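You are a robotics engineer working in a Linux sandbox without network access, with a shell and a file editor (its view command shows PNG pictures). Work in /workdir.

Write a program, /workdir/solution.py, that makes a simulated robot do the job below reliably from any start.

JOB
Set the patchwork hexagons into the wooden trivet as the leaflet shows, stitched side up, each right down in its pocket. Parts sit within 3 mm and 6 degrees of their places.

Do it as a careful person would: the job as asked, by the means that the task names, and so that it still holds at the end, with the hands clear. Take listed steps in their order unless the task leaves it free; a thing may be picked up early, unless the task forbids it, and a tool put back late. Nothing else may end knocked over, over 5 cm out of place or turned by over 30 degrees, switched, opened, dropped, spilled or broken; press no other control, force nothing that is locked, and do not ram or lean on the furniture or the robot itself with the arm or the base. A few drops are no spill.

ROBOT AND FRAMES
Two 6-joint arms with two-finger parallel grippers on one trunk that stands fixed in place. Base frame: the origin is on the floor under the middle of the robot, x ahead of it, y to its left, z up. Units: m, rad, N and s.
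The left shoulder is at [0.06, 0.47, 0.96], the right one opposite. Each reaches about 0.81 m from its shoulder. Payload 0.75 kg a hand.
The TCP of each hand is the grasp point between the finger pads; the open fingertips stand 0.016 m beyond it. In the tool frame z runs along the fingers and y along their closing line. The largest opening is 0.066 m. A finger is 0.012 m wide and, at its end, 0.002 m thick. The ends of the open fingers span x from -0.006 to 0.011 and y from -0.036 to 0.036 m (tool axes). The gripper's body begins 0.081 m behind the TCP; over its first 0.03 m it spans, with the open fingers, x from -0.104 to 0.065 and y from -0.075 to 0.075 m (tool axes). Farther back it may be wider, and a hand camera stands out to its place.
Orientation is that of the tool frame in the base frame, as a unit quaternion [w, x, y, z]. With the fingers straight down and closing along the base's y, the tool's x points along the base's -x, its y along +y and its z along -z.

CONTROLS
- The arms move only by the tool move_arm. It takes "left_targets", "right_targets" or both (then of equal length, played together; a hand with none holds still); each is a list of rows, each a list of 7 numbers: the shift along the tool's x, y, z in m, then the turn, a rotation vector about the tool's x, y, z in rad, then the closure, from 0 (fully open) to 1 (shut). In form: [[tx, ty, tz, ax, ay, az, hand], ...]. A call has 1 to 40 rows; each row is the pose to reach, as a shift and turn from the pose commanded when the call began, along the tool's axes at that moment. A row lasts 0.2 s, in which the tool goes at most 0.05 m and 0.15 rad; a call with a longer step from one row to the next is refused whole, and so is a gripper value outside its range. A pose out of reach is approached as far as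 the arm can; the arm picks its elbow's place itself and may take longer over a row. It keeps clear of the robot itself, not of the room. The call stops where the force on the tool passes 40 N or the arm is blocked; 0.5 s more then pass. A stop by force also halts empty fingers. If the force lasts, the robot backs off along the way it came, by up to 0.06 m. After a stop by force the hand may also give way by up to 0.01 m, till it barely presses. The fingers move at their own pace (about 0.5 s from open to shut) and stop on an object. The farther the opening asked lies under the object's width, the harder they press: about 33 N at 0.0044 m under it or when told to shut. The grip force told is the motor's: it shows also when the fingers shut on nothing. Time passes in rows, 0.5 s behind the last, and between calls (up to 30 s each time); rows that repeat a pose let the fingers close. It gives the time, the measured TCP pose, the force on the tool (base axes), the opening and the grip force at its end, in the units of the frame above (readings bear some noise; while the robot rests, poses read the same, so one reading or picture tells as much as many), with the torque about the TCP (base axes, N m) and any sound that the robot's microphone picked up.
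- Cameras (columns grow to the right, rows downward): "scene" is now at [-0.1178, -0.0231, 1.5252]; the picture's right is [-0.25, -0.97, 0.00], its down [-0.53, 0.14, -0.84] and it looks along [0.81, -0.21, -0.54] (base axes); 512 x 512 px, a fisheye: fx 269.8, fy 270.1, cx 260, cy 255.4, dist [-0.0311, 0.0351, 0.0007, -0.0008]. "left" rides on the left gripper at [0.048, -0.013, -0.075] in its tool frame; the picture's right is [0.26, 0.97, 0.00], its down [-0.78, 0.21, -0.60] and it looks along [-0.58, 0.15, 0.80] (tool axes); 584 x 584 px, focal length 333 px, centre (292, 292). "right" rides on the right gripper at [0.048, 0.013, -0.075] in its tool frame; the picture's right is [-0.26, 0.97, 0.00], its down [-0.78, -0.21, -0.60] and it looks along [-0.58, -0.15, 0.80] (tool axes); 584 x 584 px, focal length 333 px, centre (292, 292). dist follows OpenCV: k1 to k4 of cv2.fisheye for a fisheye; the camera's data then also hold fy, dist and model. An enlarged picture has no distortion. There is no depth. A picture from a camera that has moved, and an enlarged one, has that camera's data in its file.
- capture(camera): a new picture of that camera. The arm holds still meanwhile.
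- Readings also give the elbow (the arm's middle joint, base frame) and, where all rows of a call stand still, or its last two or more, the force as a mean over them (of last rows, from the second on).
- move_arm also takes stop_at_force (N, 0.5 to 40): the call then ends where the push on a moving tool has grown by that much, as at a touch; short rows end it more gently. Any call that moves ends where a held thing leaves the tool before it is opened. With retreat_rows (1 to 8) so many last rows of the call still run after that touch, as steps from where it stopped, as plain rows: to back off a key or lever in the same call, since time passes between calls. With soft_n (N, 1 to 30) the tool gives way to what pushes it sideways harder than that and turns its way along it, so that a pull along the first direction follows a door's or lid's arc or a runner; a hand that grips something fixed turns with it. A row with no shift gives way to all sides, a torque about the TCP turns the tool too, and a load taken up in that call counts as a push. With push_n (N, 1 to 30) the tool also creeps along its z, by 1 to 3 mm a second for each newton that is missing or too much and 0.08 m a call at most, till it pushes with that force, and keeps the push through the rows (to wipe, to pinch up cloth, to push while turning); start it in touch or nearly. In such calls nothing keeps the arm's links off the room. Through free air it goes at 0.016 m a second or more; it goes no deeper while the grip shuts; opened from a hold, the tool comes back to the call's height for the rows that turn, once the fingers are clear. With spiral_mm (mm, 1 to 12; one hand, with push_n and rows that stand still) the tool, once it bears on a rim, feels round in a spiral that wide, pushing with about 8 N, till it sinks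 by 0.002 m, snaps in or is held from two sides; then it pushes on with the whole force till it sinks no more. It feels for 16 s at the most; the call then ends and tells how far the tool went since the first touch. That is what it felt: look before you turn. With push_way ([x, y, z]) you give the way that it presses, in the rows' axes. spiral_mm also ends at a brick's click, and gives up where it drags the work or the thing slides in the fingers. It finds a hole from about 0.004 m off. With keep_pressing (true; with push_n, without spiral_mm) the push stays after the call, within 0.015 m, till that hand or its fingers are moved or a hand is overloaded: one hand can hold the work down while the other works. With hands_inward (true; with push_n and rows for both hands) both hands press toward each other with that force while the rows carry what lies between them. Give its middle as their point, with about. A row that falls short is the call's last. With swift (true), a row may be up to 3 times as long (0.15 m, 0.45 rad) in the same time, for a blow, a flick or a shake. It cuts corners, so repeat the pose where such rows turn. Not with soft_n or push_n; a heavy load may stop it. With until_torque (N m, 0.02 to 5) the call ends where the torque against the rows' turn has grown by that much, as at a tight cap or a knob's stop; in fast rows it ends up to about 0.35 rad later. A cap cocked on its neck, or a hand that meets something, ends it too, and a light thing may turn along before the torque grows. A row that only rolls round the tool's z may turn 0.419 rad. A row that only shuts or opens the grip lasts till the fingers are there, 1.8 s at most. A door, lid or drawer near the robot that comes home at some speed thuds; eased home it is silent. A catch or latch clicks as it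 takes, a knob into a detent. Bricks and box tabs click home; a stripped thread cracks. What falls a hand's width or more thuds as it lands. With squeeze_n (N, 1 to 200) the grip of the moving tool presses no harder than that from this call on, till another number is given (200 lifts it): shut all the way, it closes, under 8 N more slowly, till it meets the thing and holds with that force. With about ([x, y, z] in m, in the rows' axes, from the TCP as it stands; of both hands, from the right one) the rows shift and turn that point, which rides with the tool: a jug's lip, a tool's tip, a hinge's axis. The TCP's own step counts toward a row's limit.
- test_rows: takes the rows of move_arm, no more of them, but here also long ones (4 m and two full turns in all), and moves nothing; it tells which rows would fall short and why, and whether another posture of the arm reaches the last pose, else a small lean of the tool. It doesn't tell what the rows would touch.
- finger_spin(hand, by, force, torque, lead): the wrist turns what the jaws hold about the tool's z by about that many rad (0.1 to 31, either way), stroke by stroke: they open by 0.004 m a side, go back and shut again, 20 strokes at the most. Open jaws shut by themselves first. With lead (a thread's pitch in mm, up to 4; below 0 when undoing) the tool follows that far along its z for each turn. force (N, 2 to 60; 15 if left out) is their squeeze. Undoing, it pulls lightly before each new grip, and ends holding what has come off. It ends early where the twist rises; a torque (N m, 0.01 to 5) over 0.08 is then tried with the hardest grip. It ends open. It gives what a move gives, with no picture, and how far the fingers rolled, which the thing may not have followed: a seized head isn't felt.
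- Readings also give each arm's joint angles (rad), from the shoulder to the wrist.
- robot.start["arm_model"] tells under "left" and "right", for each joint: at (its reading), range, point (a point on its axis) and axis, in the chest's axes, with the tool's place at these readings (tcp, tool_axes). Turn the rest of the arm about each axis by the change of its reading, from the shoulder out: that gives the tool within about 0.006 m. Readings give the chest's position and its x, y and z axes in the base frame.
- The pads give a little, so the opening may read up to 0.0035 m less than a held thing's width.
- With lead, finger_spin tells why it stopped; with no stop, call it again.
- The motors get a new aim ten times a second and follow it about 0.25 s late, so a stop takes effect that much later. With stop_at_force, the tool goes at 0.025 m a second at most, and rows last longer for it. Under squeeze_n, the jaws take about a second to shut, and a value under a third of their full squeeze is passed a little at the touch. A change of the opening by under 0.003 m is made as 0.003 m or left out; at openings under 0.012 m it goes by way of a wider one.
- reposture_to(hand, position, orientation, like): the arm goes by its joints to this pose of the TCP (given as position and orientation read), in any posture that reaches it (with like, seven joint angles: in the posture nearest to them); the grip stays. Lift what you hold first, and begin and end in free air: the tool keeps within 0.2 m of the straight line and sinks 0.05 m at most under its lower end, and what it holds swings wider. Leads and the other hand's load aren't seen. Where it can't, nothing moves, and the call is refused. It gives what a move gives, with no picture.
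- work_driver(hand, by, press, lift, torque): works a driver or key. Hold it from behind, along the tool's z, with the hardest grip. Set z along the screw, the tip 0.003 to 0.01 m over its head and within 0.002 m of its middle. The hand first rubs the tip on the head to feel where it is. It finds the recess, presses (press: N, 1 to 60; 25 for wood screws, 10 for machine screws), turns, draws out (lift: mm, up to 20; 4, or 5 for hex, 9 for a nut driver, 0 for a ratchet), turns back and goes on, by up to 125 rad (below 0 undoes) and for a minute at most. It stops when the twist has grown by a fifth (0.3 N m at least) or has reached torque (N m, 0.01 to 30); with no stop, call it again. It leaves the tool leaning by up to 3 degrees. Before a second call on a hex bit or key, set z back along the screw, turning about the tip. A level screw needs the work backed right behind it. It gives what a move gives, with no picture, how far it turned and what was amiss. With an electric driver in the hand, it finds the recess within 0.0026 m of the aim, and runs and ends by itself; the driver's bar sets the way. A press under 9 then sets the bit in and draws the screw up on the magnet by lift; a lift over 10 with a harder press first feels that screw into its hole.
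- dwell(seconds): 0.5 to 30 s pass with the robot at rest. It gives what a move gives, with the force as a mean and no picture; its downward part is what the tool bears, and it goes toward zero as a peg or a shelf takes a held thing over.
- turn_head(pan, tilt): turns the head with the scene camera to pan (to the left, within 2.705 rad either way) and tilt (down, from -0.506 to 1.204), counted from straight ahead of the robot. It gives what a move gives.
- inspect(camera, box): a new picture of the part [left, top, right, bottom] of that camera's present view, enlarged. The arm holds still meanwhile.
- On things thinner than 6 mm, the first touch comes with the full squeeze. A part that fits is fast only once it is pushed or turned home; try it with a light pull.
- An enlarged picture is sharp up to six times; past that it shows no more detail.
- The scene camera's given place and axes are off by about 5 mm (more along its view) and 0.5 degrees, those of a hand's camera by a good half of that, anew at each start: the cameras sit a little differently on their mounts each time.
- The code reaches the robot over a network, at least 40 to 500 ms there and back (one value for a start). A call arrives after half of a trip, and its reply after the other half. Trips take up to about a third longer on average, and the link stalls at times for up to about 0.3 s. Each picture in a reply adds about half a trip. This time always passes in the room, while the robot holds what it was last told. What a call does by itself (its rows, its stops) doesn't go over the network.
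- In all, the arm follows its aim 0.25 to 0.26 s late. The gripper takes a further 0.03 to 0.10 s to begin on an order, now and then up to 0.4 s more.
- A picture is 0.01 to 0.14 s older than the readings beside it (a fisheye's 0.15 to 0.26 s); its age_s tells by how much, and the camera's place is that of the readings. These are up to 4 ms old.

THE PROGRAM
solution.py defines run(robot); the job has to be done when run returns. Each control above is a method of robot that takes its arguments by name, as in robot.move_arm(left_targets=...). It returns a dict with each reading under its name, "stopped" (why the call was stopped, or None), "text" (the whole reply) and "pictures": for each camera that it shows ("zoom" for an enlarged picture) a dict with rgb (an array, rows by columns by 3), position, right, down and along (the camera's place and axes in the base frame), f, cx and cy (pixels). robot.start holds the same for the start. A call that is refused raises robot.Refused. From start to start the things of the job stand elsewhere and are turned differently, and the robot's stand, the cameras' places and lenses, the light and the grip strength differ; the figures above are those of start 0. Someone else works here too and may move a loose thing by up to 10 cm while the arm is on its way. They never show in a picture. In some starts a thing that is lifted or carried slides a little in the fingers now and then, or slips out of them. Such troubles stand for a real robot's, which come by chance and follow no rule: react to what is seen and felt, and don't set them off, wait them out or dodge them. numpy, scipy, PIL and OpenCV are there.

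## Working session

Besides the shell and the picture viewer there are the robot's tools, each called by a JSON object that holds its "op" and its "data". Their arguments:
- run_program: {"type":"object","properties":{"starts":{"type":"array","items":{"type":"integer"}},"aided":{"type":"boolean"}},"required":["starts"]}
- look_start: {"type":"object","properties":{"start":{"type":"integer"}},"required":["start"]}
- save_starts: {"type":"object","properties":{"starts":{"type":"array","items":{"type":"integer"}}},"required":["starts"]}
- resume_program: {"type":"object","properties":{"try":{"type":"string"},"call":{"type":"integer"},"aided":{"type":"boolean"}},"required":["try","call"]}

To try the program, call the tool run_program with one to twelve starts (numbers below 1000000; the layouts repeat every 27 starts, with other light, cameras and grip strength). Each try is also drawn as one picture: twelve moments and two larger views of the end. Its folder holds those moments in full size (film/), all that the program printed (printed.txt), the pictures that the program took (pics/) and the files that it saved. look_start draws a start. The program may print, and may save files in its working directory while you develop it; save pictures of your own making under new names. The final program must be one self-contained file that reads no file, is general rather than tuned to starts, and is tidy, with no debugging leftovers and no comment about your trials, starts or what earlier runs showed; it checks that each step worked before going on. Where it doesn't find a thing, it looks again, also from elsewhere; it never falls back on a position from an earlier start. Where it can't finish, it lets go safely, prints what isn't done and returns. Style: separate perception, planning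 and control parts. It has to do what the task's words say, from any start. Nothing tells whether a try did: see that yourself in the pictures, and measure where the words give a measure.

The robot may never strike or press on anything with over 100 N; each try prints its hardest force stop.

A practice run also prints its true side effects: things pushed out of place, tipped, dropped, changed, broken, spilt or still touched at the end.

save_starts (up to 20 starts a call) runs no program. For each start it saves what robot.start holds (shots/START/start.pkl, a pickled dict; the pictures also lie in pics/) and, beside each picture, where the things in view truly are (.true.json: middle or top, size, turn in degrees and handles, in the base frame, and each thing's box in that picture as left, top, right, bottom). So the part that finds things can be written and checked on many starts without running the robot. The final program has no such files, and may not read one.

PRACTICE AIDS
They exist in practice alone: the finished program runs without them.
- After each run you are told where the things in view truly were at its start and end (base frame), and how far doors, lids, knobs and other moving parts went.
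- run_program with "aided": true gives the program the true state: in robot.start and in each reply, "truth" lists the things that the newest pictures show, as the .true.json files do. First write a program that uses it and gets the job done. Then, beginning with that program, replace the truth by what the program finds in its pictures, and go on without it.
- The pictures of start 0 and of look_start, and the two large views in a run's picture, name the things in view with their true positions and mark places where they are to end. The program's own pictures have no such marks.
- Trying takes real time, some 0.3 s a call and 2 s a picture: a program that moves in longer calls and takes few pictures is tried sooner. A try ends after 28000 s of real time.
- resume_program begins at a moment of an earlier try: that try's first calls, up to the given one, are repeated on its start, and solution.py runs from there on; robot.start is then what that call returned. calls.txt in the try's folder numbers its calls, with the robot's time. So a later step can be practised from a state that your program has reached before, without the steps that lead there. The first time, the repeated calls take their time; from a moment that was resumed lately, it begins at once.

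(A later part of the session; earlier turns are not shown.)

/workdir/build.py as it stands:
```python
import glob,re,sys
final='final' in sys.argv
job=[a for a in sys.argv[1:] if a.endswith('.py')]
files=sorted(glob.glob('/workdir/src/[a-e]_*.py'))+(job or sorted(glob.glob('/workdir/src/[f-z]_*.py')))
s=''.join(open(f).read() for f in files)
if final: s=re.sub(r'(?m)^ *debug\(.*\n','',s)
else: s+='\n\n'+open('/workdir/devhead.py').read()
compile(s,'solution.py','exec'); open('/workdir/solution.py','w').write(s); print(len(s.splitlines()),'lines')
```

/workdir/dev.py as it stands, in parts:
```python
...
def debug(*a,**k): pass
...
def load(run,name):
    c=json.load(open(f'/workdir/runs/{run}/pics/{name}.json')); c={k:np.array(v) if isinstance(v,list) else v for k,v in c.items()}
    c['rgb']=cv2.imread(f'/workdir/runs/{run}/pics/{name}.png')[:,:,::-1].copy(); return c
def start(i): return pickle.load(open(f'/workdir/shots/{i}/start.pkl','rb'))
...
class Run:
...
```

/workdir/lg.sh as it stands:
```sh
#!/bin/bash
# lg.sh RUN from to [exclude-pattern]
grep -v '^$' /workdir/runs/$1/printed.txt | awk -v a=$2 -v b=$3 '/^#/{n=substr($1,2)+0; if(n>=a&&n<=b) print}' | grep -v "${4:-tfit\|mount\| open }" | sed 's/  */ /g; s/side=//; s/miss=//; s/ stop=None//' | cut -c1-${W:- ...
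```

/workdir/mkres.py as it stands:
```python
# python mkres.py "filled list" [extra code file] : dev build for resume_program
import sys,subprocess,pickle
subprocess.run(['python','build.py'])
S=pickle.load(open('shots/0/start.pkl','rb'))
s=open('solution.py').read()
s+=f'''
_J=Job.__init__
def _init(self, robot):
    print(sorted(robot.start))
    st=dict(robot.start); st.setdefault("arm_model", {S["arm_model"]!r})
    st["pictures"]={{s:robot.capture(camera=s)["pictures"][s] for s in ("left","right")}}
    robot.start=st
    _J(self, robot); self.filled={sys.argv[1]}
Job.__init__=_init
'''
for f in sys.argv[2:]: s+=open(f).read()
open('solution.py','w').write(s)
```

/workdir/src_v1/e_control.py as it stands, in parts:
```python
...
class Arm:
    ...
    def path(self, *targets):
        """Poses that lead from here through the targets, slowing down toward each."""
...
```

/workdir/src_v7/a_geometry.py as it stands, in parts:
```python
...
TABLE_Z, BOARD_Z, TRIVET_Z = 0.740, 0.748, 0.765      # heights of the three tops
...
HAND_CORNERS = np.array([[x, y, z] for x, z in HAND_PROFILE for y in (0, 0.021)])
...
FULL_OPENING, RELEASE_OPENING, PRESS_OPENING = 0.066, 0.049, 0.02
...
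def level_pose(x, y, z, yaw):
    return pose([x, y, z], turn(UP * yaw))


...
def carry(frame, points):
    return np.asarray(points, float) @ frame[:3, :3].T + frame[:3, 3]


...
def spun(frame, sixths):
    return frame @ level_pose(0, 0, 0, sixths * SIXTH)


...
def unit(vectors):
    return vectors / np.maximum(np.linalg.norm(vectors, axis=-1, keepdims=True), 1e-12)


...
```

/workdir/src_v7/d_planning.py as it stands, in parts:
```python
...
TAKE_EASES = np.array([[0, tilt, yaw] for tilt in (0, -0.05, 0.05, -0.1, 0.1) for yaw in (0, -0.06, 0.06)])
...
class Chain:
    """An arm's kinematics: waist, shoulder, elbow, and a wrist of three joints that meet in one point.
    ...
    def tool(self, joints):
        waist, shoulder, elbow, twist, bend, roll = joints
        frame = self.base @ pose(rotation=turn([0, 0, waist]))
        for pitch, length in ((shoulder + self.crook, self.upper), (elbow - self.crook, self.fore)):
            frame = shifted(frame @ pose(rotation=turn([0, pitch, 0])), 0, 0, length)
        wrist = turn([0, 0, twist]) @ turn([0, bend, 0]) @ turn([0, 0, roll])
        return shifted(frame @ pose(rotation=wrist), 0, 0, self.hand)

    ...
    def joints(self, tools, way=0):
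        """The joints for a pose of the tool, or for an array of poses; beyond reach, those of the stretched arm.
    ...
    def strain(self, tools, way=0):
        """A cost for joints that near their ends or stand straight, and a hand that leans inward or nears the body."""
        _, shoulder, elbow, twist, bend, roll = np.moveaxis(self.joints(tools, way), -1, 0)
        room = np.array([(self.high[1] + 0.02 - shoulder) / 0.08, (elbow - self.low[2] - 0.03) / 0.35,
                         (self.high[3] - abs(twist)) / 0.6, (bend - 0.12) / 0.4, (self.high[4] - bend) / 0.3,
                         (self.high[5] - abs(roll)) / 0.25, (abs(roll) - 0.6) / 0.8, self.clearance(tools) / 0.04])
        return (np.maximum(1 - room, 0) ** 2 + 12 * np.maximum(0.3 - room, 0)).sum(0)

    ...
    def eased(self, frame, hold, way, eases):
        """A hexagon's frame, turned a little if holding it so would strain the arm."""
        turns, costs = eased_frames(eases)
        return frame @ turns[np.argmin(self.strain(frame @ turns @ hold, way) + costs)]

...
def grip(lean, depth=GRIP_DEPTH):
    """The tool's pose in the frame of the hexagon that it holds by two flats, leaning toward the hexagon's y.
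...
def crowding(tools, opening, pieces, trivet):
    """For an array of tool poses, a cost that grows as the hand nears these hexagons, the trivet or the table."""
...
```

View /workdir/fail36.png

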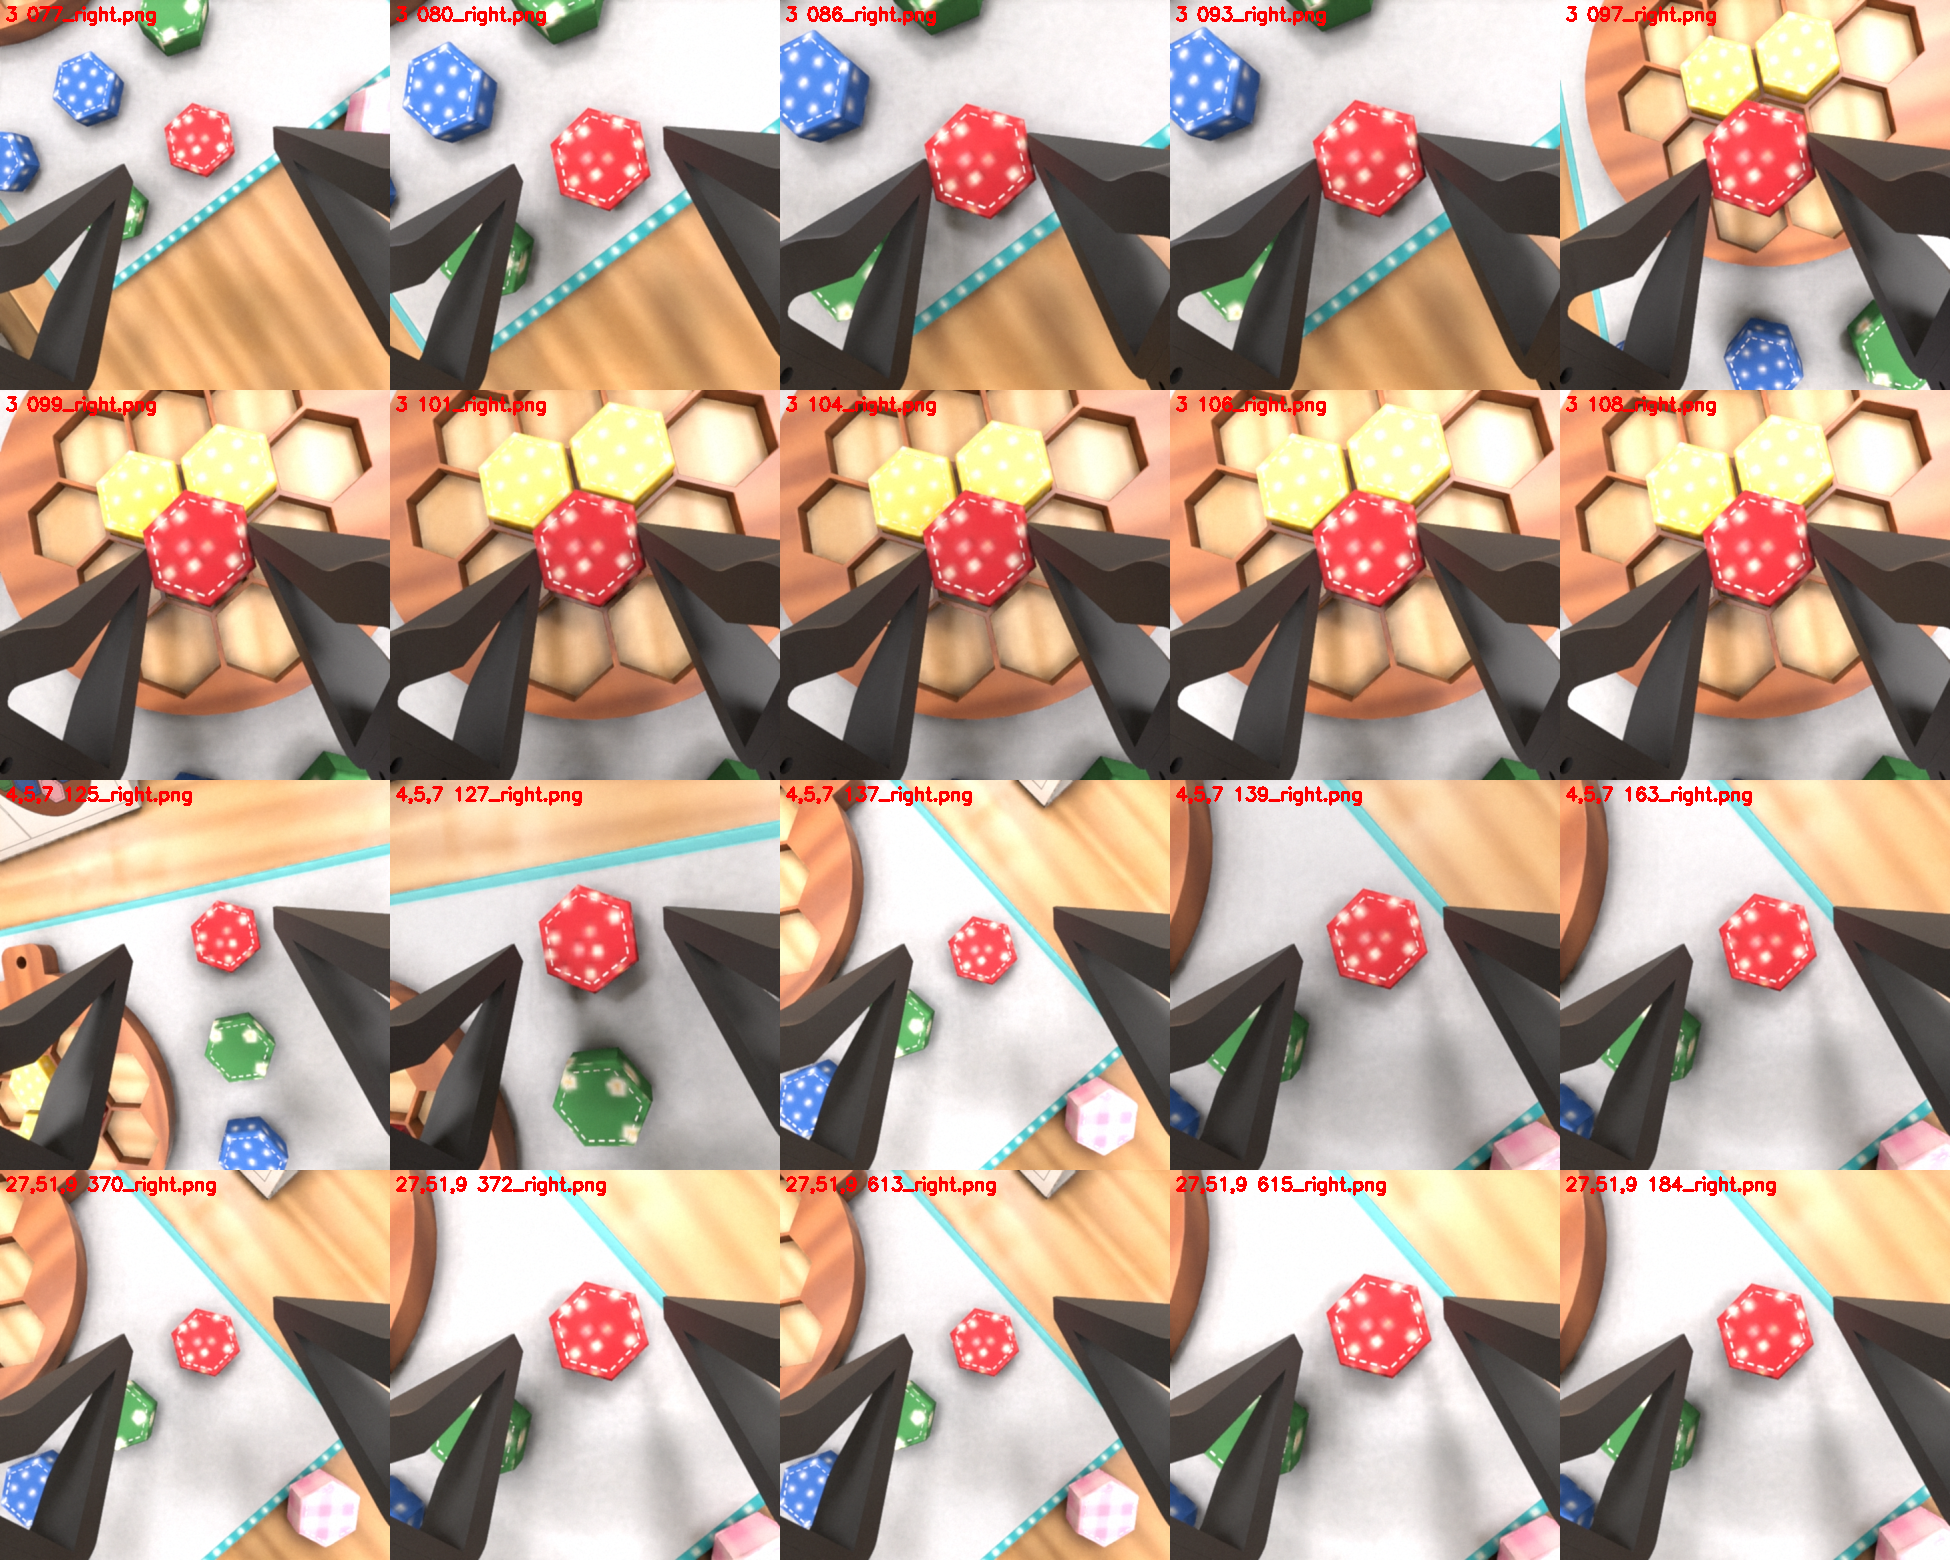

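```bash
cd /workdir; diff -r src src_v7 && echo src_same; cat src/e_control.py | sed -n 1,110p; grep -n "debug(" src/f_job.py; cat lag1.py
```

```text
src_same


# ======================================================================================================
# Control: the arms and the head
# ======================================================================================================

class Arm:
    """Moves one arm to poses as its readings count them, making up for the sag and friction of its joints."""

    def __init__(self, robot, side):
        self.robot, self.side, self.chain = robot, side, Chain(robot.start, side)
        self.closure, self.parked = 0.0, False
        self.bias = np.zeros((2, 6))                  # the lag that the model misses, going back and going forth
        self.read(robot.start)
        self.aim = self.tool
        self.camera = HandCamera(robot.start["pictures"][side], self.tool)

    def read(self, reply):
        self.tool = self.chain.tool(np.array(reply[self.side + "_joint angles"])[Chain.MOVING] * self.chain.signs)
        self.opening = reply[self.side + "_opening"]

    def lag(self, joints, way):
        """By how much the joints come to rest beyond their aims after moving that way (-1, 0 or 1 each)."""
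        load = 0.056 * self.chain.wrist(self.chain.tool(joints))[1] - 0.005
        sag = np.array([0, load, 0.010, 0, 0.002, 0])
        friction = np.array([0.005, 0.6 * load, 0.008, 0.003, 0.0035, 0.003])
        return sag - way * friction + ((1 - way) * self.bias[0] + (1 + way) * self.bias[1]) / 2

    def aims_for(self, joints, way=np.zeros(6)):
        """The aims that bring the joints there, coming that way; with no way, the aims under which they stay there."""
        return np.clip(joints - self.lag(joints, way), self.chain.low + 0.003, self.chain.high - 0.003)

    def holds_piece(self):
        return self.closure > 0.9 and PIECE_WIDTH - 0.006 < self.opening < PIECE_WIDTH + 0.004

    def send(self, aims, opening=None):
        """Run through these joint aims, one in 0.2 s, and change the opening with the last two.

        Returns whether the arm went the whole way.
        """
        steps, joints = [], self.chain.joints(self.aim)
        for number, ahead in enumerate(aims):
            if opening is not None and number >= len(aims) - 2:
                self.closure = float(1 - opening / FULL_OPENING)
            steps += [(aim, self.closure) for aim in self.chain.rows(joints, ahead)]
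            joints = ahead
        for first in range(0, len(steps), 40):
            batch = steps[first:first + 40]
            rows = [difference(inverse(self.aim) @ aim, pose()).tolist() + [closure] for aim, closure in batch]
            reply = self.robot.move_arm(**{self.side + "_targets": rows}, squeeze_n=SQUEEZE)
            self.read(reply)
            if reply["stopped"] or any("out of reach" in key for key in reply):
                debug("STOP", text=reply["text"][:400].replace("\n", " "), stopped=reply["stopped"])
                self.read(self.robot.dwell(seconds=1))    # fingers that have lost their hexagon take time to shut
                self.aim = self.tool
                return False
            self.aim = batch[-1][0]
        return True

    def follow(self, path, opening=None, touching=False):
        """Lead the tool through these poses and slacken, or it would creep on. In free air, learn the joints' lag."""
        joints, way, aims = self.chain.joints(self.tool), np.zeros(6), []
        debug("pre0", _d=joints)
        for ahead in np.unwrap(self.chain.joints(np.array([self.tool, *path])), axis=0)[1:]:
            moving = np.abs(ahead - joints) > 0.0005
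            joints, way = np.where(moving, ahead, joints), np.where(moving, np.sign(ahead - joints), way)
            aims.append(self.aims_for(joints, way))
        debug("pre", _d=dict(aim=aims[-1], want=joints, way=way, bias=self.bias.copy(), touching=touching))
        arrived = self.send(aims + [aims[-1], self.aims_for(joints)], opening)
        debug("move", side=self.side[0], n=len(aims), err=show6(difference(self.tool, path[-1])), o=self.opening, _d=dict(q=self.chain.joints(self.tool), tool=self.tool, want=path[-1]))
        if arrived and not touching:
            misses = np.clip(self.chain.joints(self.tool) - joints, -0.006, 0.006)
            for joint in np.flatnonzero(way * np.isclose(aims[-1], joints - self.lag(joints, way))):
                self.bias[int(way[joint] > 0), joint] += 0.4 * misses[joint]
        return arrived

    def go(self, *targets, opening=None, touching=False):
        """Lead the tool through these poses, slowing down toward each."""
        path, start = [], self.tool
        for target in targets:
            step = difference(target, start)
            count = int(1.5 * max(np.linalg.norm(step[:3]) / 0.03, np.linalg.norm(step[3:]) / 0.11)) + 1
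            count += target is targets[-1] and not touching
            between = self.chain.sweep(start, target)
            path += [between(np.sin(np.pi / 2 * (k + 1) / count)) for k in range(count)]
            start = target
        return self.follow(path, opening, touching)

    def truly_toward(self, target):
        """The readings that bring the tool to a pose seen from here: the arm moves level, however it reads its hand."""
        return pose(self.tool[:3, 3] + turn(-self.chain.sight[3:]) @ (target - self.tool)[:3, 3], target[:3, :3])

    def set_fingers(self, opening):
        """Take any load off the arm, so that it doesn't spring, and then move the fingers."""
        self.send([self.aims_for(self.chain.joints(self.tool))] * 3, opening)
        debug("shut" if opening == 0 else "open", o=self.opening)

    def lay_down(self, start):
        """Go down from this pose in small steps till the held hexagon rests on something, and let go."""
        for depth in np.arange(0.005, 0.12, 0.006):
            if not self.go(raised(start, -depth), touching=True) or self.tool[2, 3] > start[2, 3] - depth + 0.0035:
                break
        self.set_fingers(FULL_OPENING)

    def swing(self, target, way=0):
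        """Go by the joints to a pose in free air, with the wrist rolled that way round."""
        joints = self.aims_for(self.chain.joints(target, way))
        aim, like = self.chain.tool(joints), np.zeros(7)
        like[Chain.MOVING] = joints * self.chain.signs
        orientation = np.roll(Rotation.from_matrix(aim[:3, :3]).as_quat(), 1)
67:        debug("FAILURE", side=move.side, at=frame[:3, 3])
95:        debug("survey", tv=fit.pose[:2, 3], yaw=np.degrees(yaw_of(fit.pose)).round(1), q=fit.score, p=" ".join(f"{p.colour[0]}{p.score:.2f}{'' if p.level else '~'}" for p in self.world.pieces), spots=len(self.world.spots), _d=[(p.colour, p.pose, p.level) for p in self.world.pieces])
120:        debug("check", worst=max(distance(fit.pose, seat(trivet, pocket)) for pocket, fit in fits.items()) * 1e3, low=min(fit.score for fit in fits.values()), _d={p: (miss_of(f.pose, seat(trivet, p)), f.score) for p, f in fits.items()})
123:        debug("UNSEAT" if len(fits) > len(self.filled) else "pre0", pockets=[p for p in fits if p not in self.filled])
134:            debug("NOTRIVET")
148:            debug("NOPIECE")
150:        debug("piece", d=show6(difference(spun_like(fit.pose, guess), guess)), sc=fit.score, st=fit.share("stitch"), ol=fit.share(piece.colour), _d=(picture.pose, fit.pose, piece.colour))
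162:        debug("held", slip=show6(difference(inverse(guess) @ piece, pose())), sc=fit.score, st=fit.share("stitch"), ol=fit.share(move.piece.colour), heel=(carry(move.hold, FINGER_HEEL) * 1e3).round(1), _d=(picture.pose, piece, move.piece.colour))
174:            debug("SEATED" if down else "ASKEW", pocket=pocket, miss=show6(miss_of(level.pose, goal)), sc=level.score, free=show6(miss_of(free.pose, goal)), _d=(picture.pose, level.pose, COLOUR_OF[pocket], trivet, list(self.filled)))
188:            debug("PLAN", side=move.side, lean=np.degrees(np.arccos(-move.hold[2, 2])), pocket=move.pocket, cost=move.cost, at=move.source[:3, 3], col=piece.colour)
222:            debug("TOPPLE", at=middle, way=way)
250:            debug("REGRIP")
283:        debug("straddle", off=(offset() * 1e3).round(1))
323:        debug("FLIP", at=move.goal[:3, 3], q=arm.chain.joints(move.goal @ move.hold))
342:            debug("set", miss=show6(miss), sight=show6(arm.chain.sight), _d=(view[0].pose, piece, move.piece.colour, trivet, list(self.filled)))
375:        debug("PRESS", pocket=pocket, miss=show6(miss))
from dev import *
def records(name):
    R=Run(name); S=start(int(name.split('start')[1])%27); ch={s[0]:Chain(S,s) for s in('left','right')}
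    out=[]; pre=None; call=None
    for n,t,d in R.D:
        if t=='pre': pre=d['_d']
        if t=='call' and d['name']=='move_arm': call=d
        if t=='move' and pre is not None:
            rows=np.array(call['kw'].get('left_targets') or call['kw'].get('right_targets'))
            last=np.linalg.norm(rows[-1,:3]-(rows[-2,:3] if len(rows)>1 else 0))
            c=ch[d['side']]; q=d['_d']['q']
            out.append(dict(side=d['side'],q=q,lag=q-pre['aim'],way=pre['way'],moved=q-pre['before'],touch=pre['touching'],out=c.wrist(c.tool(q))[1],last=last,err=q-pre['want'],held=d['o']<0.048,n=n,rows=len(rows)))
    return out
if __name__=='__main__':
    names=sys.argv[1:]; W,H=300,260
    im=np.full((H*len(names)*2,W*6,3),255,np.uint8)
    for i,name in enumerate(names):
        for r in records(name):
            if r['touch']: continue
            row=2*i+(r['side']=='r')
            for j in range(6):
                x=int(j*W+(r['out']-0.25)/0.45*W); y=int(row*H+H*0.75-r['lag'][j]/0.07*H)
                col={1:(0,0,255),-1:(255,0,0),0:(150,150,150)}[int(r['way'][j])]
                cv2.circle(im,(x,y),3,col,-1 if r['last']<0.008 else 1)
        for row in(2*i,2*i+1):
            cv2.line(im,(0,int(row*H+H*.75)),(6*W,int(row*H+H*.75)),(0,0,0)); cv2.line(im,(0,row*H),(6*W,row*H),(0,150,0))
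            cv2.line(im,(0,int(row*H+H*.75-H/7)),(6*W,int(row*H+H*.75-H/7)),(200,200,200))
    for j in range(6): cv2.line(im,(j*W,0),(j*W,len(im)),(0,150,0))
    cv2.imwrite('my/a.png',im)
```

```bash
cd /workdir; echo "
MOST_MOVES = 6
" > x_few.py; python mkres.py "[]" x_few.py
```

```text
1563 lines
```

{"op": "resume_program", "data": {"try": "036_start26133", "call": 1}}

```text
start 26133: the program ran to its end; ended at 165 s after 106 calls; force stops 0; side effects: none; picture: runs/037_start26133/film.png
truly, at the start (base frame, m): trivet base middle [0.57, 0.05, 0.756], turned -90.0 degrees; yellow hexagon middle [0.604, 0.237, 0.756], turned 118.0 degrees; yellow hexagon middle [0.717, 0.229, 0.756], turned -139.0 degrees; red hexagon middle [0.562, -0.222, 0.756], turned 123.0 degrees; red hexagon middle [0.687, -0.137, 0.756], turned 124.0 degrees; pink hexagon middle [0.672, -0.288, 0.753], turned 46.0 degrees; pink hexagon middle [0.52, 0.237, 0.756], turned 103.0 degrees; blue hexagon middle [0.645, 0.322, 0.756], turned 107.0 degrees; blue hexagon middle [0.429, -0.134, 0.756], turned -45.0 degrees; blue hexagon middle [0.437, 0.237, 0.756], turned 136.0 degrees; blue hexagon middle [0.52, -0.137, 0.756], turned 100.0 degrees; green hexagon middle [0.562, 0.322, 0.756], turned 138.0 degrees; green hexagon middle [0.479, -0.222, 0.756], turned 98.0 degrees; green hexagon middle [0.483, 0.342, 0.756], turned 11.0 degrees; green hexagon middle [0.604, -0.137, 0.756], turned 98.0 degrees; trivet parts board middle [0.562, 0.05, 0.744], turned -90.0 degrees
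truly, at the end (base frame, m): trivet base middle [0.571, 0.051, 0.756], turned -90.0 degrees; yellow hexagon middle [0.532, 0.051, 0.766], turned 90.0 degrees; yellow hexagon middle [0.582, 0.051, 0.766], turned -150.0 degrees; red hexagon middle [0.558, 0.007, 0.766], turned 152.0 degrees; red hexagon middle [0.687, -0.137, 0.756], turned 124.0 degrees; pink hexagon middle [0.672, -0.288, 0.753], turned 46.0 degrees; pink hexagon middle [0.52, 0.237, 0.756], turned 103.0 degrees; blue hexagon middle [0.645, 0.322, 0.756], turned 107.0 degrees; blue hexagon middle [0.429, -0.134, 0.756], turned -45.0 degrees; blue hexagon middle [0.437, 0.237, 0.756], turned 136.0 degrees; blue hexagon middle [0.52, -0.137, 0.756], turned 100.0 degrees; green hexagon middle [0.562, 0.322, 0.756], turned 138.0 degrees; green hexagon middle [0.479, -0.222, 0.756], turned 98.0 degrees; green hexagon middle [0.483, 0.342, 0.756], turned 11.0 degrees; green hexagon middle [0.604, -0.137, 0.756], turned 98.0 degrees
```

```bash
cd /workdir; cp final_v7.py solution.py; R=$(ls runs | tail -1); echo $R; W=130 ./lg.sh $R 0 200 | tail -95
```

```text
037_start26133
#13 PLAN left lean=37.0 pocket=(0.5, 0) cost=1.0639 at=[0.705 0.206 0.765] col=yellow
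#13 swing l t=46.1
#14 piece d=[ -0.2 9.7 -10.4 | -1.5 -0.3 4.1] sc=0.861 st=0.87 ol=0.8565
#14 move l n=5 err=[ -0.5 -0.7 2.4 | -0.3 0.0 0.2] o=0.066
#15 piece d=[ 2.2 5.8 2.8 | -1.8 1.1 0.8] sc=0.8842 st=0.9059 ol=0.8734
#15 move l n=2 err=[ -2.2 -0.6 -2.3 | -0.1 0.2 0.0] o=0.066
#15 move l n=2 err=[ -1.0 -0.9 0.2 | -0.1 -0.1 -0.1] o=0.066
#15 move l n=2 err=[ -2.8 0.4 -2.9 | 0.1 0.6 0.2] o=0.066
#15 straddle off=[ 0.1 -3. -3. ]
#15 shut o=0.0459
#16 held slip=[ 0.3 -0.1 0.1 | -0.4 -1.0 1.4] sc=0.7912 st=0.9356 ol=0.7189 heel=[-0.5 -6.4 -9.4]
#16 REGRIP
#16 move l n=1 err=[ 0.0 -0.0 0.4 | -0.2 -0.1 0.2] o=0.0657
#16 move l n=2 err=[ 0.4 0.3 -2.1 | -0.1 -0.1 0.3] o=0.0657
#16 move l n=2 err=[ 0.3 -0.8 1.4 | -0.4 -0.2 -0.1] o=0.0657
#16 straddle off=[1. 0.5 1.4]
#16 shut o=0.0452
#17 held slip=[ 1.0 1.9 1.5 | 0.6 -0.4 4.3] sc=0.8234 st=0.9184 ol=0.7758 heel=[-0.2 -4.7 -6.2]
#17 move l n=3 err=[ -0.5 0.4 -1.1 | -0.1 -0.1 -0.0] o=0.0452
#17 move l n=13 err=[ 0.6 0.3 -1.1 | 0.3 0.0 -0.2] o=0.0452
#18 held slip=[ -0.0 -0.1 -0.1 | 0.9 -0.1 -0.1] sc=0.8187 st=0.9605 ol=0.7478 heel=[-0.2 -4.7 -6.1]
#18 set [ 6.8 4.9 40.5 | 1.2 -0.2 -0.2] sight=[ 9.8 22.7 3.2 | -3.8 1.7 2.6]
#18 move l n=4 err=[ -0.9 1.7 -3.4 | 0.2 0.3 0.0] o=0.0452
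#19 held slip=[ 0.0 -0.0 0.1 | -0.4 0.8 -0.1] sc=0.7769 st=0.9425 ol=0.6941 heel=[-0.1 -4.6 -6.2]
#19 set [ -0.5 -2.3 7.6 | -1.0 0.8 -0.2] sight=[ 11.9 25.1 4.0 | -3.8 1.7 2.9]
#19 move l n=12 err=[ 1.2 0.6 1.0 | 0.0 -0.1 -0.1] o=0.0452
#20 held slip=[ -0.0 0.0 -0.0 | 0.0 -0.5 0.1] sc=0.8809 st=0.9521 ol=0.8452 heel=[-0.2 -4.7 -6.2]
#20 set [ -0.3 0.7 2.7 | -0.1 -0.6 0.1] sight=[ 12.2 25.4 4.1 | -3.8 1.7 3.0]
#20 move l n=4 err=[ 1.9 -2.1 4.5 | -0.4 -0.6 -0.3] o=0.066
#21 SEATED pocket=(0.5, 0) [ -0.1 0.2 -0.0 | 0.0 0.0 0.3] sc=0.8841 free=[ -0.1 0.0 -0.2 | 1.9 -0.6 0.4]
#21 swing l t=83.8
#23 check worst=0.6796 low=0.4773
#23 survey tv=[0.549 0.032] yaw=0.0 q=0.4084 p=r1.26 r1.25 p1.25 p1.12~ b1.42 b1.38 b1.35 b1.33 g1.32 g1.24 g1.24 g1.23 spots=76
#23 PLAN right lean=37.0 pocket=(0, -1) cost=0.1225 at=[ 0.554 -0.238 0.765] col=red
#23 swing r t=87.6
#24 piece d=[ 7.0 20.2 -0.8 | 0.7 1.8 0.8] sc=0.7966 st=0.8192 ol=0.7869
#24 move r n=4 err=[ -3.4 0.9 -2.8 | -0.0 0.4 0.1] o=0.066
#25 piece d=[ 1.3 -1.1 0.7 | -0.2 -0.2 -0.2] sc=0.7828 st=0.8657 ol=0.7413
#25 move r n=2 err=[ 1.7 0.0 1.1 | -0.1 -0.2 0.1] o=0.066
#25 move r n=2 err=[ 1.9 -0.1 0.7 | -0.1 -0.3 0.0] o=0.066
#25 move r n=2 err=[ -0.4 -1.1 0.7 | -0.2 -0.2 -0.1] o=0.066
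#25 straddle off=[ 0.2 -1.2 0.7]
#25 shut o=0.0452
#26 held slip=[ 0.7 -0.1 0.2 | 0.0 -0.0 -0.1] sc=0.7287 st=0.8667 ol=0.6597 heel=[ 0.1 -4.1 -5.7]
#26 move r n=3 err=[ -0.3 -0.2 -0.8 | -0.1 -0.1 0.3] o=0.0452
#26 move r n=12 err=[ 0.9 -0.5 1.0 | -0.0 -0.3 0.2] o=0.0452
#27 held slip=[ -0.0 -0.0 0.1 | 1.0 -0.7 -0.0] sc=0.7842 st=0.8624 ol=0.7451 heel=[ 0.1 -4.2 -5.7]
#27 set [ -7.0 -17.8 37.6 | 0.9 -2.7 -0.0] sight=[ 5.8 17.3 -0.3 | 0.1 2.0 0.2]
#27 move r n=5 err=[ 1.0 2.1 3.7 | 0.0 -0.3 0.3] o=0.0452
#28 held slip=[ 0.1 0.1 -0.2 | -0.8 0.9 0.1] sc=0.6885 st=0.851 ol=0.6072 heel=[ 0.1 -4.2 -5.6]
#28 set [ 0.3 1.7 14.9 | 2.4 -2.4 -0.9] sight=[ 7.1 17.6 -0.1 | 0.1 2.1 0.4]
#28 move r n=12 err=[ 0.7 0.5 1.5 | 0.1 -0.3 0.3] o=0.0452
#29 held slip=[ -0.1 -0.0 0.2 | 0.9 -1.0 -0.3] sc=0.6931 st=0.8796 ol=0.5999 heel=[ 0.2 -4.2 -5.7]
#29 set [ -0.1 -0.3 3.6 | 4.1 -4.2 -1.3] sight=[ 7.9 18.2 0.2 | 0.2 2.1 0.5]
#29 move r n=4 err=[ 0.8 0.3 4.1 | 0.1 -0.4 0.2] o=0.066
#30 SEATED pocket=(0, -1) [ 0.3 0.1 -0.0 | -0.0 -0.0 1.9] sc=0.6487 free=[ 0.3 0.1 -1.6 | 5.9 0.4 1.2]
#30 swing r t=116.9
#32 check worst=0.7446 low=0.5171
#32 survey tv=[0.55 0.033] yaw=0.2 q=0.4635 p=r1.24 p1.21 p1.11~ b1.42 b1.39 b1.35 b1.33 g1.31 g1.25 g1.24 g1.24 spots=75
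#32 PLAN right lean=33.0 pocket=None cost=1.5363 at=[ 0.677 -0.154 0.765] col=red
#32 swing r t=123.6
#33 piece d=[ 4.5 -4.0 -6.2 | -0.0 1.0 -0.2] sc=0.7835 st=0.8666 ol=0.7419
#33 move r n=4 err=[ 0.8 -1.8 2.0 | -0.0 -0.0 -0.1] o=0.066
#34 piece d=[ 1.5 0.2 1.0 | -0.8 0.6 -0.3] sc=0.834 st=0.8874 ol=0.8111
#34 move r n=2 err=[ 4.7 3.8 29.1 | 1.1 -2.0 0.0] o=0.066
#34 move r n=3 err=[ 5.7 3.8 32.1 | 1.2 -1.9 0.2] o=0.066
#34 straddle off=[-6.4 5.5 32.1]
#34 FAILURE right at=[ 0.689 -0.14 0.76 ]
#34 move r n=3 err=[ 0.1 0.8 0.9 | 0.4 -0.1 -0.1] o=0.066
#34 swing r t=134.0
#36 check worst=0.7471 low=0.5172
#36 survey tv=[0.55 0.033] yaw=0.2 q=0.4587 p=r1.24 p1.24 p1.10~ b1.42 b1.39 b1.35 b1.34 g1.31 g1.25 g1.24 g1.24 spots=75
#36 PLAN right lean=37.0 pocket=None cost=1.9902 at=[ 0.677 -0.154 0.765] col=red
#36 swing r t=139.5
#37 piece d=[ 2.3 -0.0 -4.3 | -0.3 1.4 0.5] sc=0.7949 st=0.8184 ol=0.7831
#37 move r n=4 err=[ 0.5 1.2 2.4 | 0.0 -0.2 -0.1] o=0.066
#38 piece d=[ 1.9 -0.2 1.0 | 0.0 1.0 0.0] sc=0.8046 st=0.8563 ol=0.7788
#38 move r n=2 err=[ 8.0 2.4 36.2 | 0.9 -2.8 -0.2] o=0.066
#38 move r n=4 err=[ 9.5 5.1 45.2 | 1.6 -3.4 0.2] o=0.066
#38 straddle off=[ 9.1 8.6 45.5]
#38 FAILURE right at=[ 0.687 -0.136 0.761]
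#38 swing r t=148.4
#40 check worst=0.7594 low=0.517
#40 survey tv=[0.55 0.033] yaw=0.2 q=0.4611 p=r1.24 p1.23 p1.11~ b1.42 b1.39 b1.35 b1.34 g1.30 g1.24 g1.24 g1.23 spots=75
#40 PLAN right lean=33.0 pocket=None cost=2.2374 at=[ 0.677 -0.154 0.765] col=red
#40 swing r t=154.4
#41 piece d=[ 4.5 -4.3 -6.1 | -0.2 1.3 -0.2] sc=0.799 st=0.8673 ol=0.7648
#41 move r n=4 err=[ 0.7 -0.2 5.9 | 0.4 -0.1 -0.2] o=0.066
#42 piece d=[ 1.4 0.5 1.3 | -0.6 0.5 -0.1] sc=0.8271 st=0.8991 ol=0.7962
#42 move r n=2 err=[ 7.4 5.4 38.0 | 1.7 -2.7 -0.1] o=0.066
#42 move r n=4 err=[ 7.9 5.4 40.6 | 1.7 -2.9 0.0] o=0.066
#42 straddle off=[-8.5 7.7 40.7]
#42 FAILURE right at=[ 0.689 -0.14 0.76 ]
#42 move r n=3 err=[ 1.3 1.7 5.2 | 0.4 -0.3 0.1] o=0.066
#42 swing r t=165.4
```

```bash
cd /workdir; export OMP_NUM_THREADS=1; cat > q1.py <<'E'
from dev import *
R=Run('037_start26133'); S=start(24); c=Chain(S,'right')
print('low',c.low,'high',c.high,'crook',c.crook)
for n,t,d in R.D:
    if 33<=n<=34 or 37<=n<=38:
        if t=='pre': print(n,'want',d['_d']['want'],'aim',d['_d']['aim'],'way',d['_d']['way']); print('     bias',d['_d']['bias'].ravel())
        if t=='call' and d['name']=='move_arm':
            print(n,'rows z',np.array(d['kw']['right_targets'])[:,:3].round(4).tolist())
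            r=d['reply']; print('     ',{k:v for k,v in r.items() if not k.startswith('left') and k not in('text','chest position','chest axes','head pan, tilt','right_orientation','right_wrist_torque','right_opening','right_finger_force')})
E
python q1.py
```

```text
low [-3.0543 -1.8151  0.2859 -3.0543 -1.8326 -3.0543] high [3.0543 1.2217 3.1067 3.0543 2.1991 3.0543] crook 0.19594178289126668
33 want [ 0.5198  1.2078  0.5591 -0.169   0.8311 -2.6328] aim [ 0.5235  1.1949  0.5471 -0.171   0.8259 -2.6282] way [ 1.  1. -1. -1. -1.  1.]
     bias [-0.0001  0.     -0.006  -0.001  -0.0003  0.0011  0.0013  0.0016  0.0026 -0.0041  0.0007 -0.0015]
33 rows z [[-0.0122, 0.0114, 0.0259], [-0.0172, 0.0151, 0.0358], [-0.0242, 0.0108, 0.0425], [-0.0264, 0.0109, 0.0457], [-0.0264, 0.0109, 0.0457], [-0.0192, 0.0114, 0.0389]]
      {'stopped': None, 't': 125.9, 'right_position': [0.6804, -0.1456, 0.786], 'right_contact_force': [-6.5, -4.8, 0.7], 'right_joint angles': [0.517, 1.203, 0.0, 0.562, -0.169, 0.833, -2.634], 'right_elbow': [0.322, -0.321, 1.0121], "right joints allow a turn about the tool's z of": [5.585, -0.349]}
34 want [ 0.5236  1.2761  0.452  -0.1734  0.8872 -2.633 ] aim [ 0.5284  1.2187  0.4388 -0.1755  0.888  -2.6279] way [ 1.  1. -1. -1.  1.  1.]
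     bias [-0.0001  0.     -0.0048 -0.001   0.0005  0.0011  0.0002 -0.0004  0.0026 -0.0041  0.0007 -0.002 ]
34 rows z [[0.0006, -0.004, 0.0021], [0.0098, -0.0077, -0.0058], [0.0098, -0.0077, -0.0058], [0.0097, -0.0049, -0.0044]]
      {'stopped': None, 't': 127.8, 'right_position': [0.6855, -0.139, 0.8019], 'right_contact_force': [-5.1, -3.2, 2.6], 'right_joint angles': [0.525, 1.223, 0.0, 0.475, -0.175, 0.878, -2.63], 'right_elbow': [0.3219, -0.3189, 1.006], "right joints allow a turn about the tool's z of": [5.585, -0.349]}
34 want [ 0.5244  1.2867  0.4471 -0.175   0.8816 -2.6306] aim [ 0.5195  1.2187  0.4315 -0.1721  0.8848 -2.6347] way [-1.  1. -1.  0.  1. -1.]
     bias [-0.0001  0.     -0.0024 -0.0016  0.0005  0.0011  0.0007 -0.0004  0.0026 -0.0041 -0.0017 -0.0009]
34 rows z [[-0.0006, -0.0009, 0.0016], [0.0021, -0.0014, -0.0013], [0.0054, 0.0015, -0.0023], [0.0054, 0.0015, -0.0023], [0.003, -0.0014, -0.0014]]
      {'stopped': None, 't': 129.4, 'right_position': [0.6865, -0.1386, 0.8001], 'right_contact_force': [-7.6, -4.2, 1.0], 'right_joint angles': [0.524, 1.239, 0.0, 0.449, -0.169, 0.888, -2.637], 'right_elbow': [0.322, -0.319, 1.0019], "right joints allow a turn about the tool's z of": [5.585, -0.349]}
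34 want [ 0.524   1.1978  0.3981 -0.1579  0.9789 -2.6556] aim [ 0.5237  1.1519  0.3818 -0.1508  0.9797 -2.6573] way [ 0. -1. -1.  1.  1. -1.]
     bias [-0.0002  0.     -0.0016 -0.0016  0.0005 -0.0013  0.0007 -0.0004  0.0026 -0.0041  0.0007 -0.0009]
34 rows z [[0.0229, -0.0065, -0.0308], [0.0307, -0.0081, -0.0431], [0.0335, -0.0086, -0.0476], [0.0335, -0.0086, -0.0476], [0.0242, -0.0055, -0.037]]
      {'stopped': None, 't': 131.2, 'right_position': [0.6864, -0.1379, 0.8402], 'right_contact_force': [5.0, 3.6, -1.2], 'right_joint angles': [0.524, 1.192, 0.0, 0.408, -0.155, 0.97, -2.651], 'right_elbow': [0.3211, -0.3199, 1.0159], "right joints allow a turn about the tool's z of": [5.585, -0.349]}
37 want [0.3914 1.2222 0.5519 0.4355 0.8637 2.2413] aim [0.3866 1.2112 0.5355 0.4426 0.8578 2.2396] way [-1.  1. -1.  1. -1. -1.]
     bias [-0.0002  0.     -0.0016 -0.0016  0.0005 -0.0013  0.0007 -0.0004  0.0026 -0.0041  0.0007 -0.0009]
37 rows z [[-0.0164, -0.0047, 0.0219], [-0.0245, -0.003, 0.0299], [-0.0295, -0.0022, 0.037], [-0.0317, -0.0026, 0.0401], [-0.0317, -0.0026, 0.0401], [-0.0242, -0.0034, 0.0342]]
      {'stopped': None, 't': 141.9, 'right_position': [0.6792, -0.1447, 0.7869], 'right_contact_force': [3.5, 2.2, 0.1], 'right_joint angles': [0.393, 1.222, 0.0, 0.545, 0.431, 0.866, 2.248], 'right_elbow': [0.339, -0.354, 1.0059], "right joints allow a turn about the tool's z of": [0.698, -5.236]}
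38 want [0.3858 1.2975 0.432  0.4261 0.9225 2.2659] aim [0.3804 1.2187 0.4181 0.4247 0.9233 2.2698] way [-1.  1. -1. -1.  1.  1.]
     bias [ 0.0004  0.     -0.004  -0.0016  0.0014  0.0011  0.0007 -0.0004  0.0026 -0.0059  0.0007 -0.0009]
38 rows z [[0.0092, 0.0095, -0.0088], [0.0182, 0.0137, -0.0169], [0.0182, 0.0137, -0.0169], [0.0194, 0.0102, -0.0149]]
      {'stopped': None, 't': 143.8, 'right_position': [0.6894, -0.1451, 0.8096], 'right_contact_force': [2.3, 0.5, 0.0], 'right_joint angles': [0.386, 1.239, 0.0, 0.445, 0.422, 0.916, 2.267], 'right_elbow': [0.3409, -0.3559, 1.0011], "right joints allow a turn about the tool's z of": [0.698, -5.236]}
38 want [0.3854 1.3101 0.4233 0.4275 0.9192 2.2633] aim [0.3799 1.2187 0.407  0.4364 0.9224 2.2667] way [-1.  1. -1.  1.  1.  1.]
     bias [ 0.0005  0.     -0.0016 -0.0032  0.0014  0.0011  0.0007 -0.0004  0.0026 -0.0059 -0.0017 -0.0004]
38 rows z [[0.0005, 0.0006, 0.0011], [0.002, -0.0001, -0.0006], [0.003, 0.0041, -0.0037], [0.0042, 0.0045, -0.0045], [0.0042, 0.0045, -0.0045], [0.0039, 0.0019, -0.0023]]
      {'stopped': None, 't': 145.7, 'right_position': [0.691, -0.1424, 0.8139], 'right_contact_force': [-2.5, -2.0, -1.1], 'right_joint angles': [0.386, 1.244, 0.0, 0.428, 0.433, 0.916, 2.258], 'right_elbow': [0.341, -0.3561, 1.0], "right joints allow a turn about the tool's z of": [0.698, -5.236]}
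```

```bash
cd /workdir; export OMP_NUM_THREADS=1; cat > q2.py <<'E'
from dev import *
S=start(24); c=Chain(S,'right')
print('base',c.base[:3,3],'links',c.upper,c.fore,c.hand)
tv=level_pose(0.57,0.05,TRIVET_Z,0)
for name,fr in (('head',level_pose(0.677,-0.154,0.765,np.radians(124-90))),('arm',level_pose(0.689,-0.140,0.760,np.radians(124-90)))):
    print(name)
    for s in range(6):
        f=spun(fr,s); out=[]
        for lean in np.radians([28,33,37,40,42,44,47,50]):
            h=grip(lean); e=c.eased(f,h,0,TAKE_EASES); q=c.joints(e@h)
            out.append(f'{q[1]:.2f}/{c.strain(e@h):.1f}')
        if float(out[5].split('/')[1])<30: print('  ',s,out)
print('crowding by lean',[(l,float(crowding((level_pose(0.6,-0.3,0.765,0)@grip(np.radians(l)))[None],FULL_OPENING,[],tv)[0].round(2)),round(float(carry(level_pose(0.6,-0.3,0.765,0)@grip(np.radians(l)),HAND_CORNERS)[:,2].min()),4)) for l in (37,40,42,44,46,48,50)])
# envelope: greatest distance at which the shoulder stays under 1.235, by the lean's bearing off the radial
for z in (0.765,0.757,0.750):
  for off in (0,15,30):
    row=[]
    for lean in (33,37,40,44,47):
        best=0
        for r in np.arange(0.6,0.8,0.002):
            for sg in (0,np.pi):
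                f=level_pose(0.06+r*np.cos(0.4),-0.47+r*np.sin(0.4),z,0.4+np.pi/2+sg+np.radians(off))
                q=c.joints(f@grip(np.radians(lean)))
                if q[1]<1.235 and q[2]>c.low[2]+0.02 and np.allclose(c.tool(q)[:3,3],(f@grip(np.radians(lean)))[:3,3],atol=1e-3): best=r
        row.append(round(float(best),3))
    print(z,off,row)
E
python q2.py
cat > q3.py <<'E'
from dev import *
import os
rows=[]
for d in sorted(glob.glob('runs/0[2-3]*_start*')):
    if not os.path.exists(d+'/debug.pkl'): continue
    try: D=pickle.load(open(d+'/debug.pkl','rb'))
    except Exception as e: continue
    plan=None; k=0; last=None; tvp=None
    for n,t,x in D:
        if t=='survey': tvp=x['tv']
        if t=='PLAN': plan=x;k=0
        if t=='piece' and plan is not None:
            k+=1
            if k==2:
                at=np.array(plan['at']); p=x['_d'][1][:3,3]; sh=np.array([0.06,0.47 if plan['side']=='left' else -0.47])
                u=unit(at[:2]-sh); dd=p-at
                if np.linalg.norm(dd)<0.045: rows.append((np.linalg.norm(at[:2]-sh),dd[:2]@u,dd[2],plan['lean'],np.linalg.norm(p[:2]-sh),p[2]))
rows=np.array(rows); print(len(rows))
for lo,hi in ((0,.5),(.5,.6),(.6,.66),(.66,.69),(.69,.8)):
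    r=rows[(rows[:,0]>=lo)&(rows[:,0]<hi)]
    print(lo,hi,len(r),'radial',(np.percentile(r[:,1],[2,50,98])*1e3).round(1),'z',(np.percentile(r[:,2],[2,50,98])*1e3).round(1))
print(rows[np.argsort(-rows[:,4])[:12]])
E
python q3.py
```

```text
base [ 0.0601 -0.4701  0.9599] links 0.3058085021708847 0.3000420137247449 0.19974831663871415
head
   4 ['1.19/0.2', '1.16/0.0', '1.10/0.0', '1.08/0.0', '1.06/0.0', '1.05/0.0', '1.04/0.0', '1.04/0.0']
   5 ['1.25/6.6', '1.19/0.2', '1.18/0.0', '1.18/0.1', '1.17/0.0', '1.15/0.0', '1.14/0.0', '1.14/0.0']
arm
   4 ['1.40/45.6', '1.22/1.3', '1.19/0.2', '1.18/0.0', '1.16/0.0', '1.14/0.0', '1.13/0.0', '1.12/0.0']
   5 ['1.40/45.5', '1.34/25.1', '1.23/3.2', '1.20/0.2', '1.21/0.4', '1.20/0.2', '1.19/0.1', '1.20/0.3']
crowding by lean [(37, 0.0, 0.7821), (40, 0.0, 0.7749), (42, 0.0, 0.7701), (44, 0.0, 0.7652), (46, 0.0, 0.7604), (48, 0.42, 0.7555), (50, 1.93, 0.7507)]
0.765 0 [0.714, 0.726, 0.734, 0.744, 0.75]
0.765 15 [0.708, 0.72, 0.728, 0.738, 0.742]
0.765 30 [0.694, 0.704, 0.71, 0.718, 0.722]
0.757 0 [0.712, 0.724, 0.732, 0.742, 0.746]
0.757 15 [0.706, 0.718, 0.726, 0.734, 0.74]
0.757 30 [0.692, 0.702, 0.708, 0.716, 0.718]
0.75 0 [0.71, 0.722, 0.73, 0.738, 0.744]
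0.75 15 [0.706, 0.716, 0.724, 0.732, 0.736]
0.75 30 [0.692, 0.7, 0.706, 0.712, 0.716]
315
0 0.5 118 radial [-8.6  7.1 27.4] z [-9.  -0.9  7.9]
0.5 0.6 103 radial [-7.6  4.7 19.1] z [-7.1 -0.5  9.4]
0.6 0.66 57 radial [-11.3   2.5  15.6] z [-9.4 -0.7  8.3]
0.66 0.69 22 radial [-3.6  2.7 13.1] z [-8.1 -1.2  8.4]
0.69 0.8 15 radial [-6.   3.5 17.1] z [-6.6 -1.5  4.5]
[[ 0.7261  0.0079  0.0037 42.      0.7341  0.7687]
 [ 0.735  -0.0083  0.0039 44.      0.7267  0.7689]
 [ 0.71    0.0052 -0.0071 37.      0.7154  0.7876]
 [ 0.7108  0.0001  0.0022 40.      0.7109  0.7672]
 [ 0.6935  0.0171 -0.0034 37.      0.7106  0.7614]
 [ 0.6934  0.0171 -0.0052 33.      0.7106  0.7597]
 [ 0.6934  0.017  -0.0049 33.      0.7105  0.76  ]
 [ 0.7005  0.0085 -0.0015 37.      0.709   0.7634]
 [ 0.7011  0.0039  0.0048 40.      0.705   0.7697]
 [ 0.699   0.0014  0.0002 37.      0.7005  0.7652]
 [ 0.6972  0.0006  0.0013 37.      0.6986  0.7662]
 [ 0.6966  0.0008 -0.0039 40.      0.6975  0.7611]]
```

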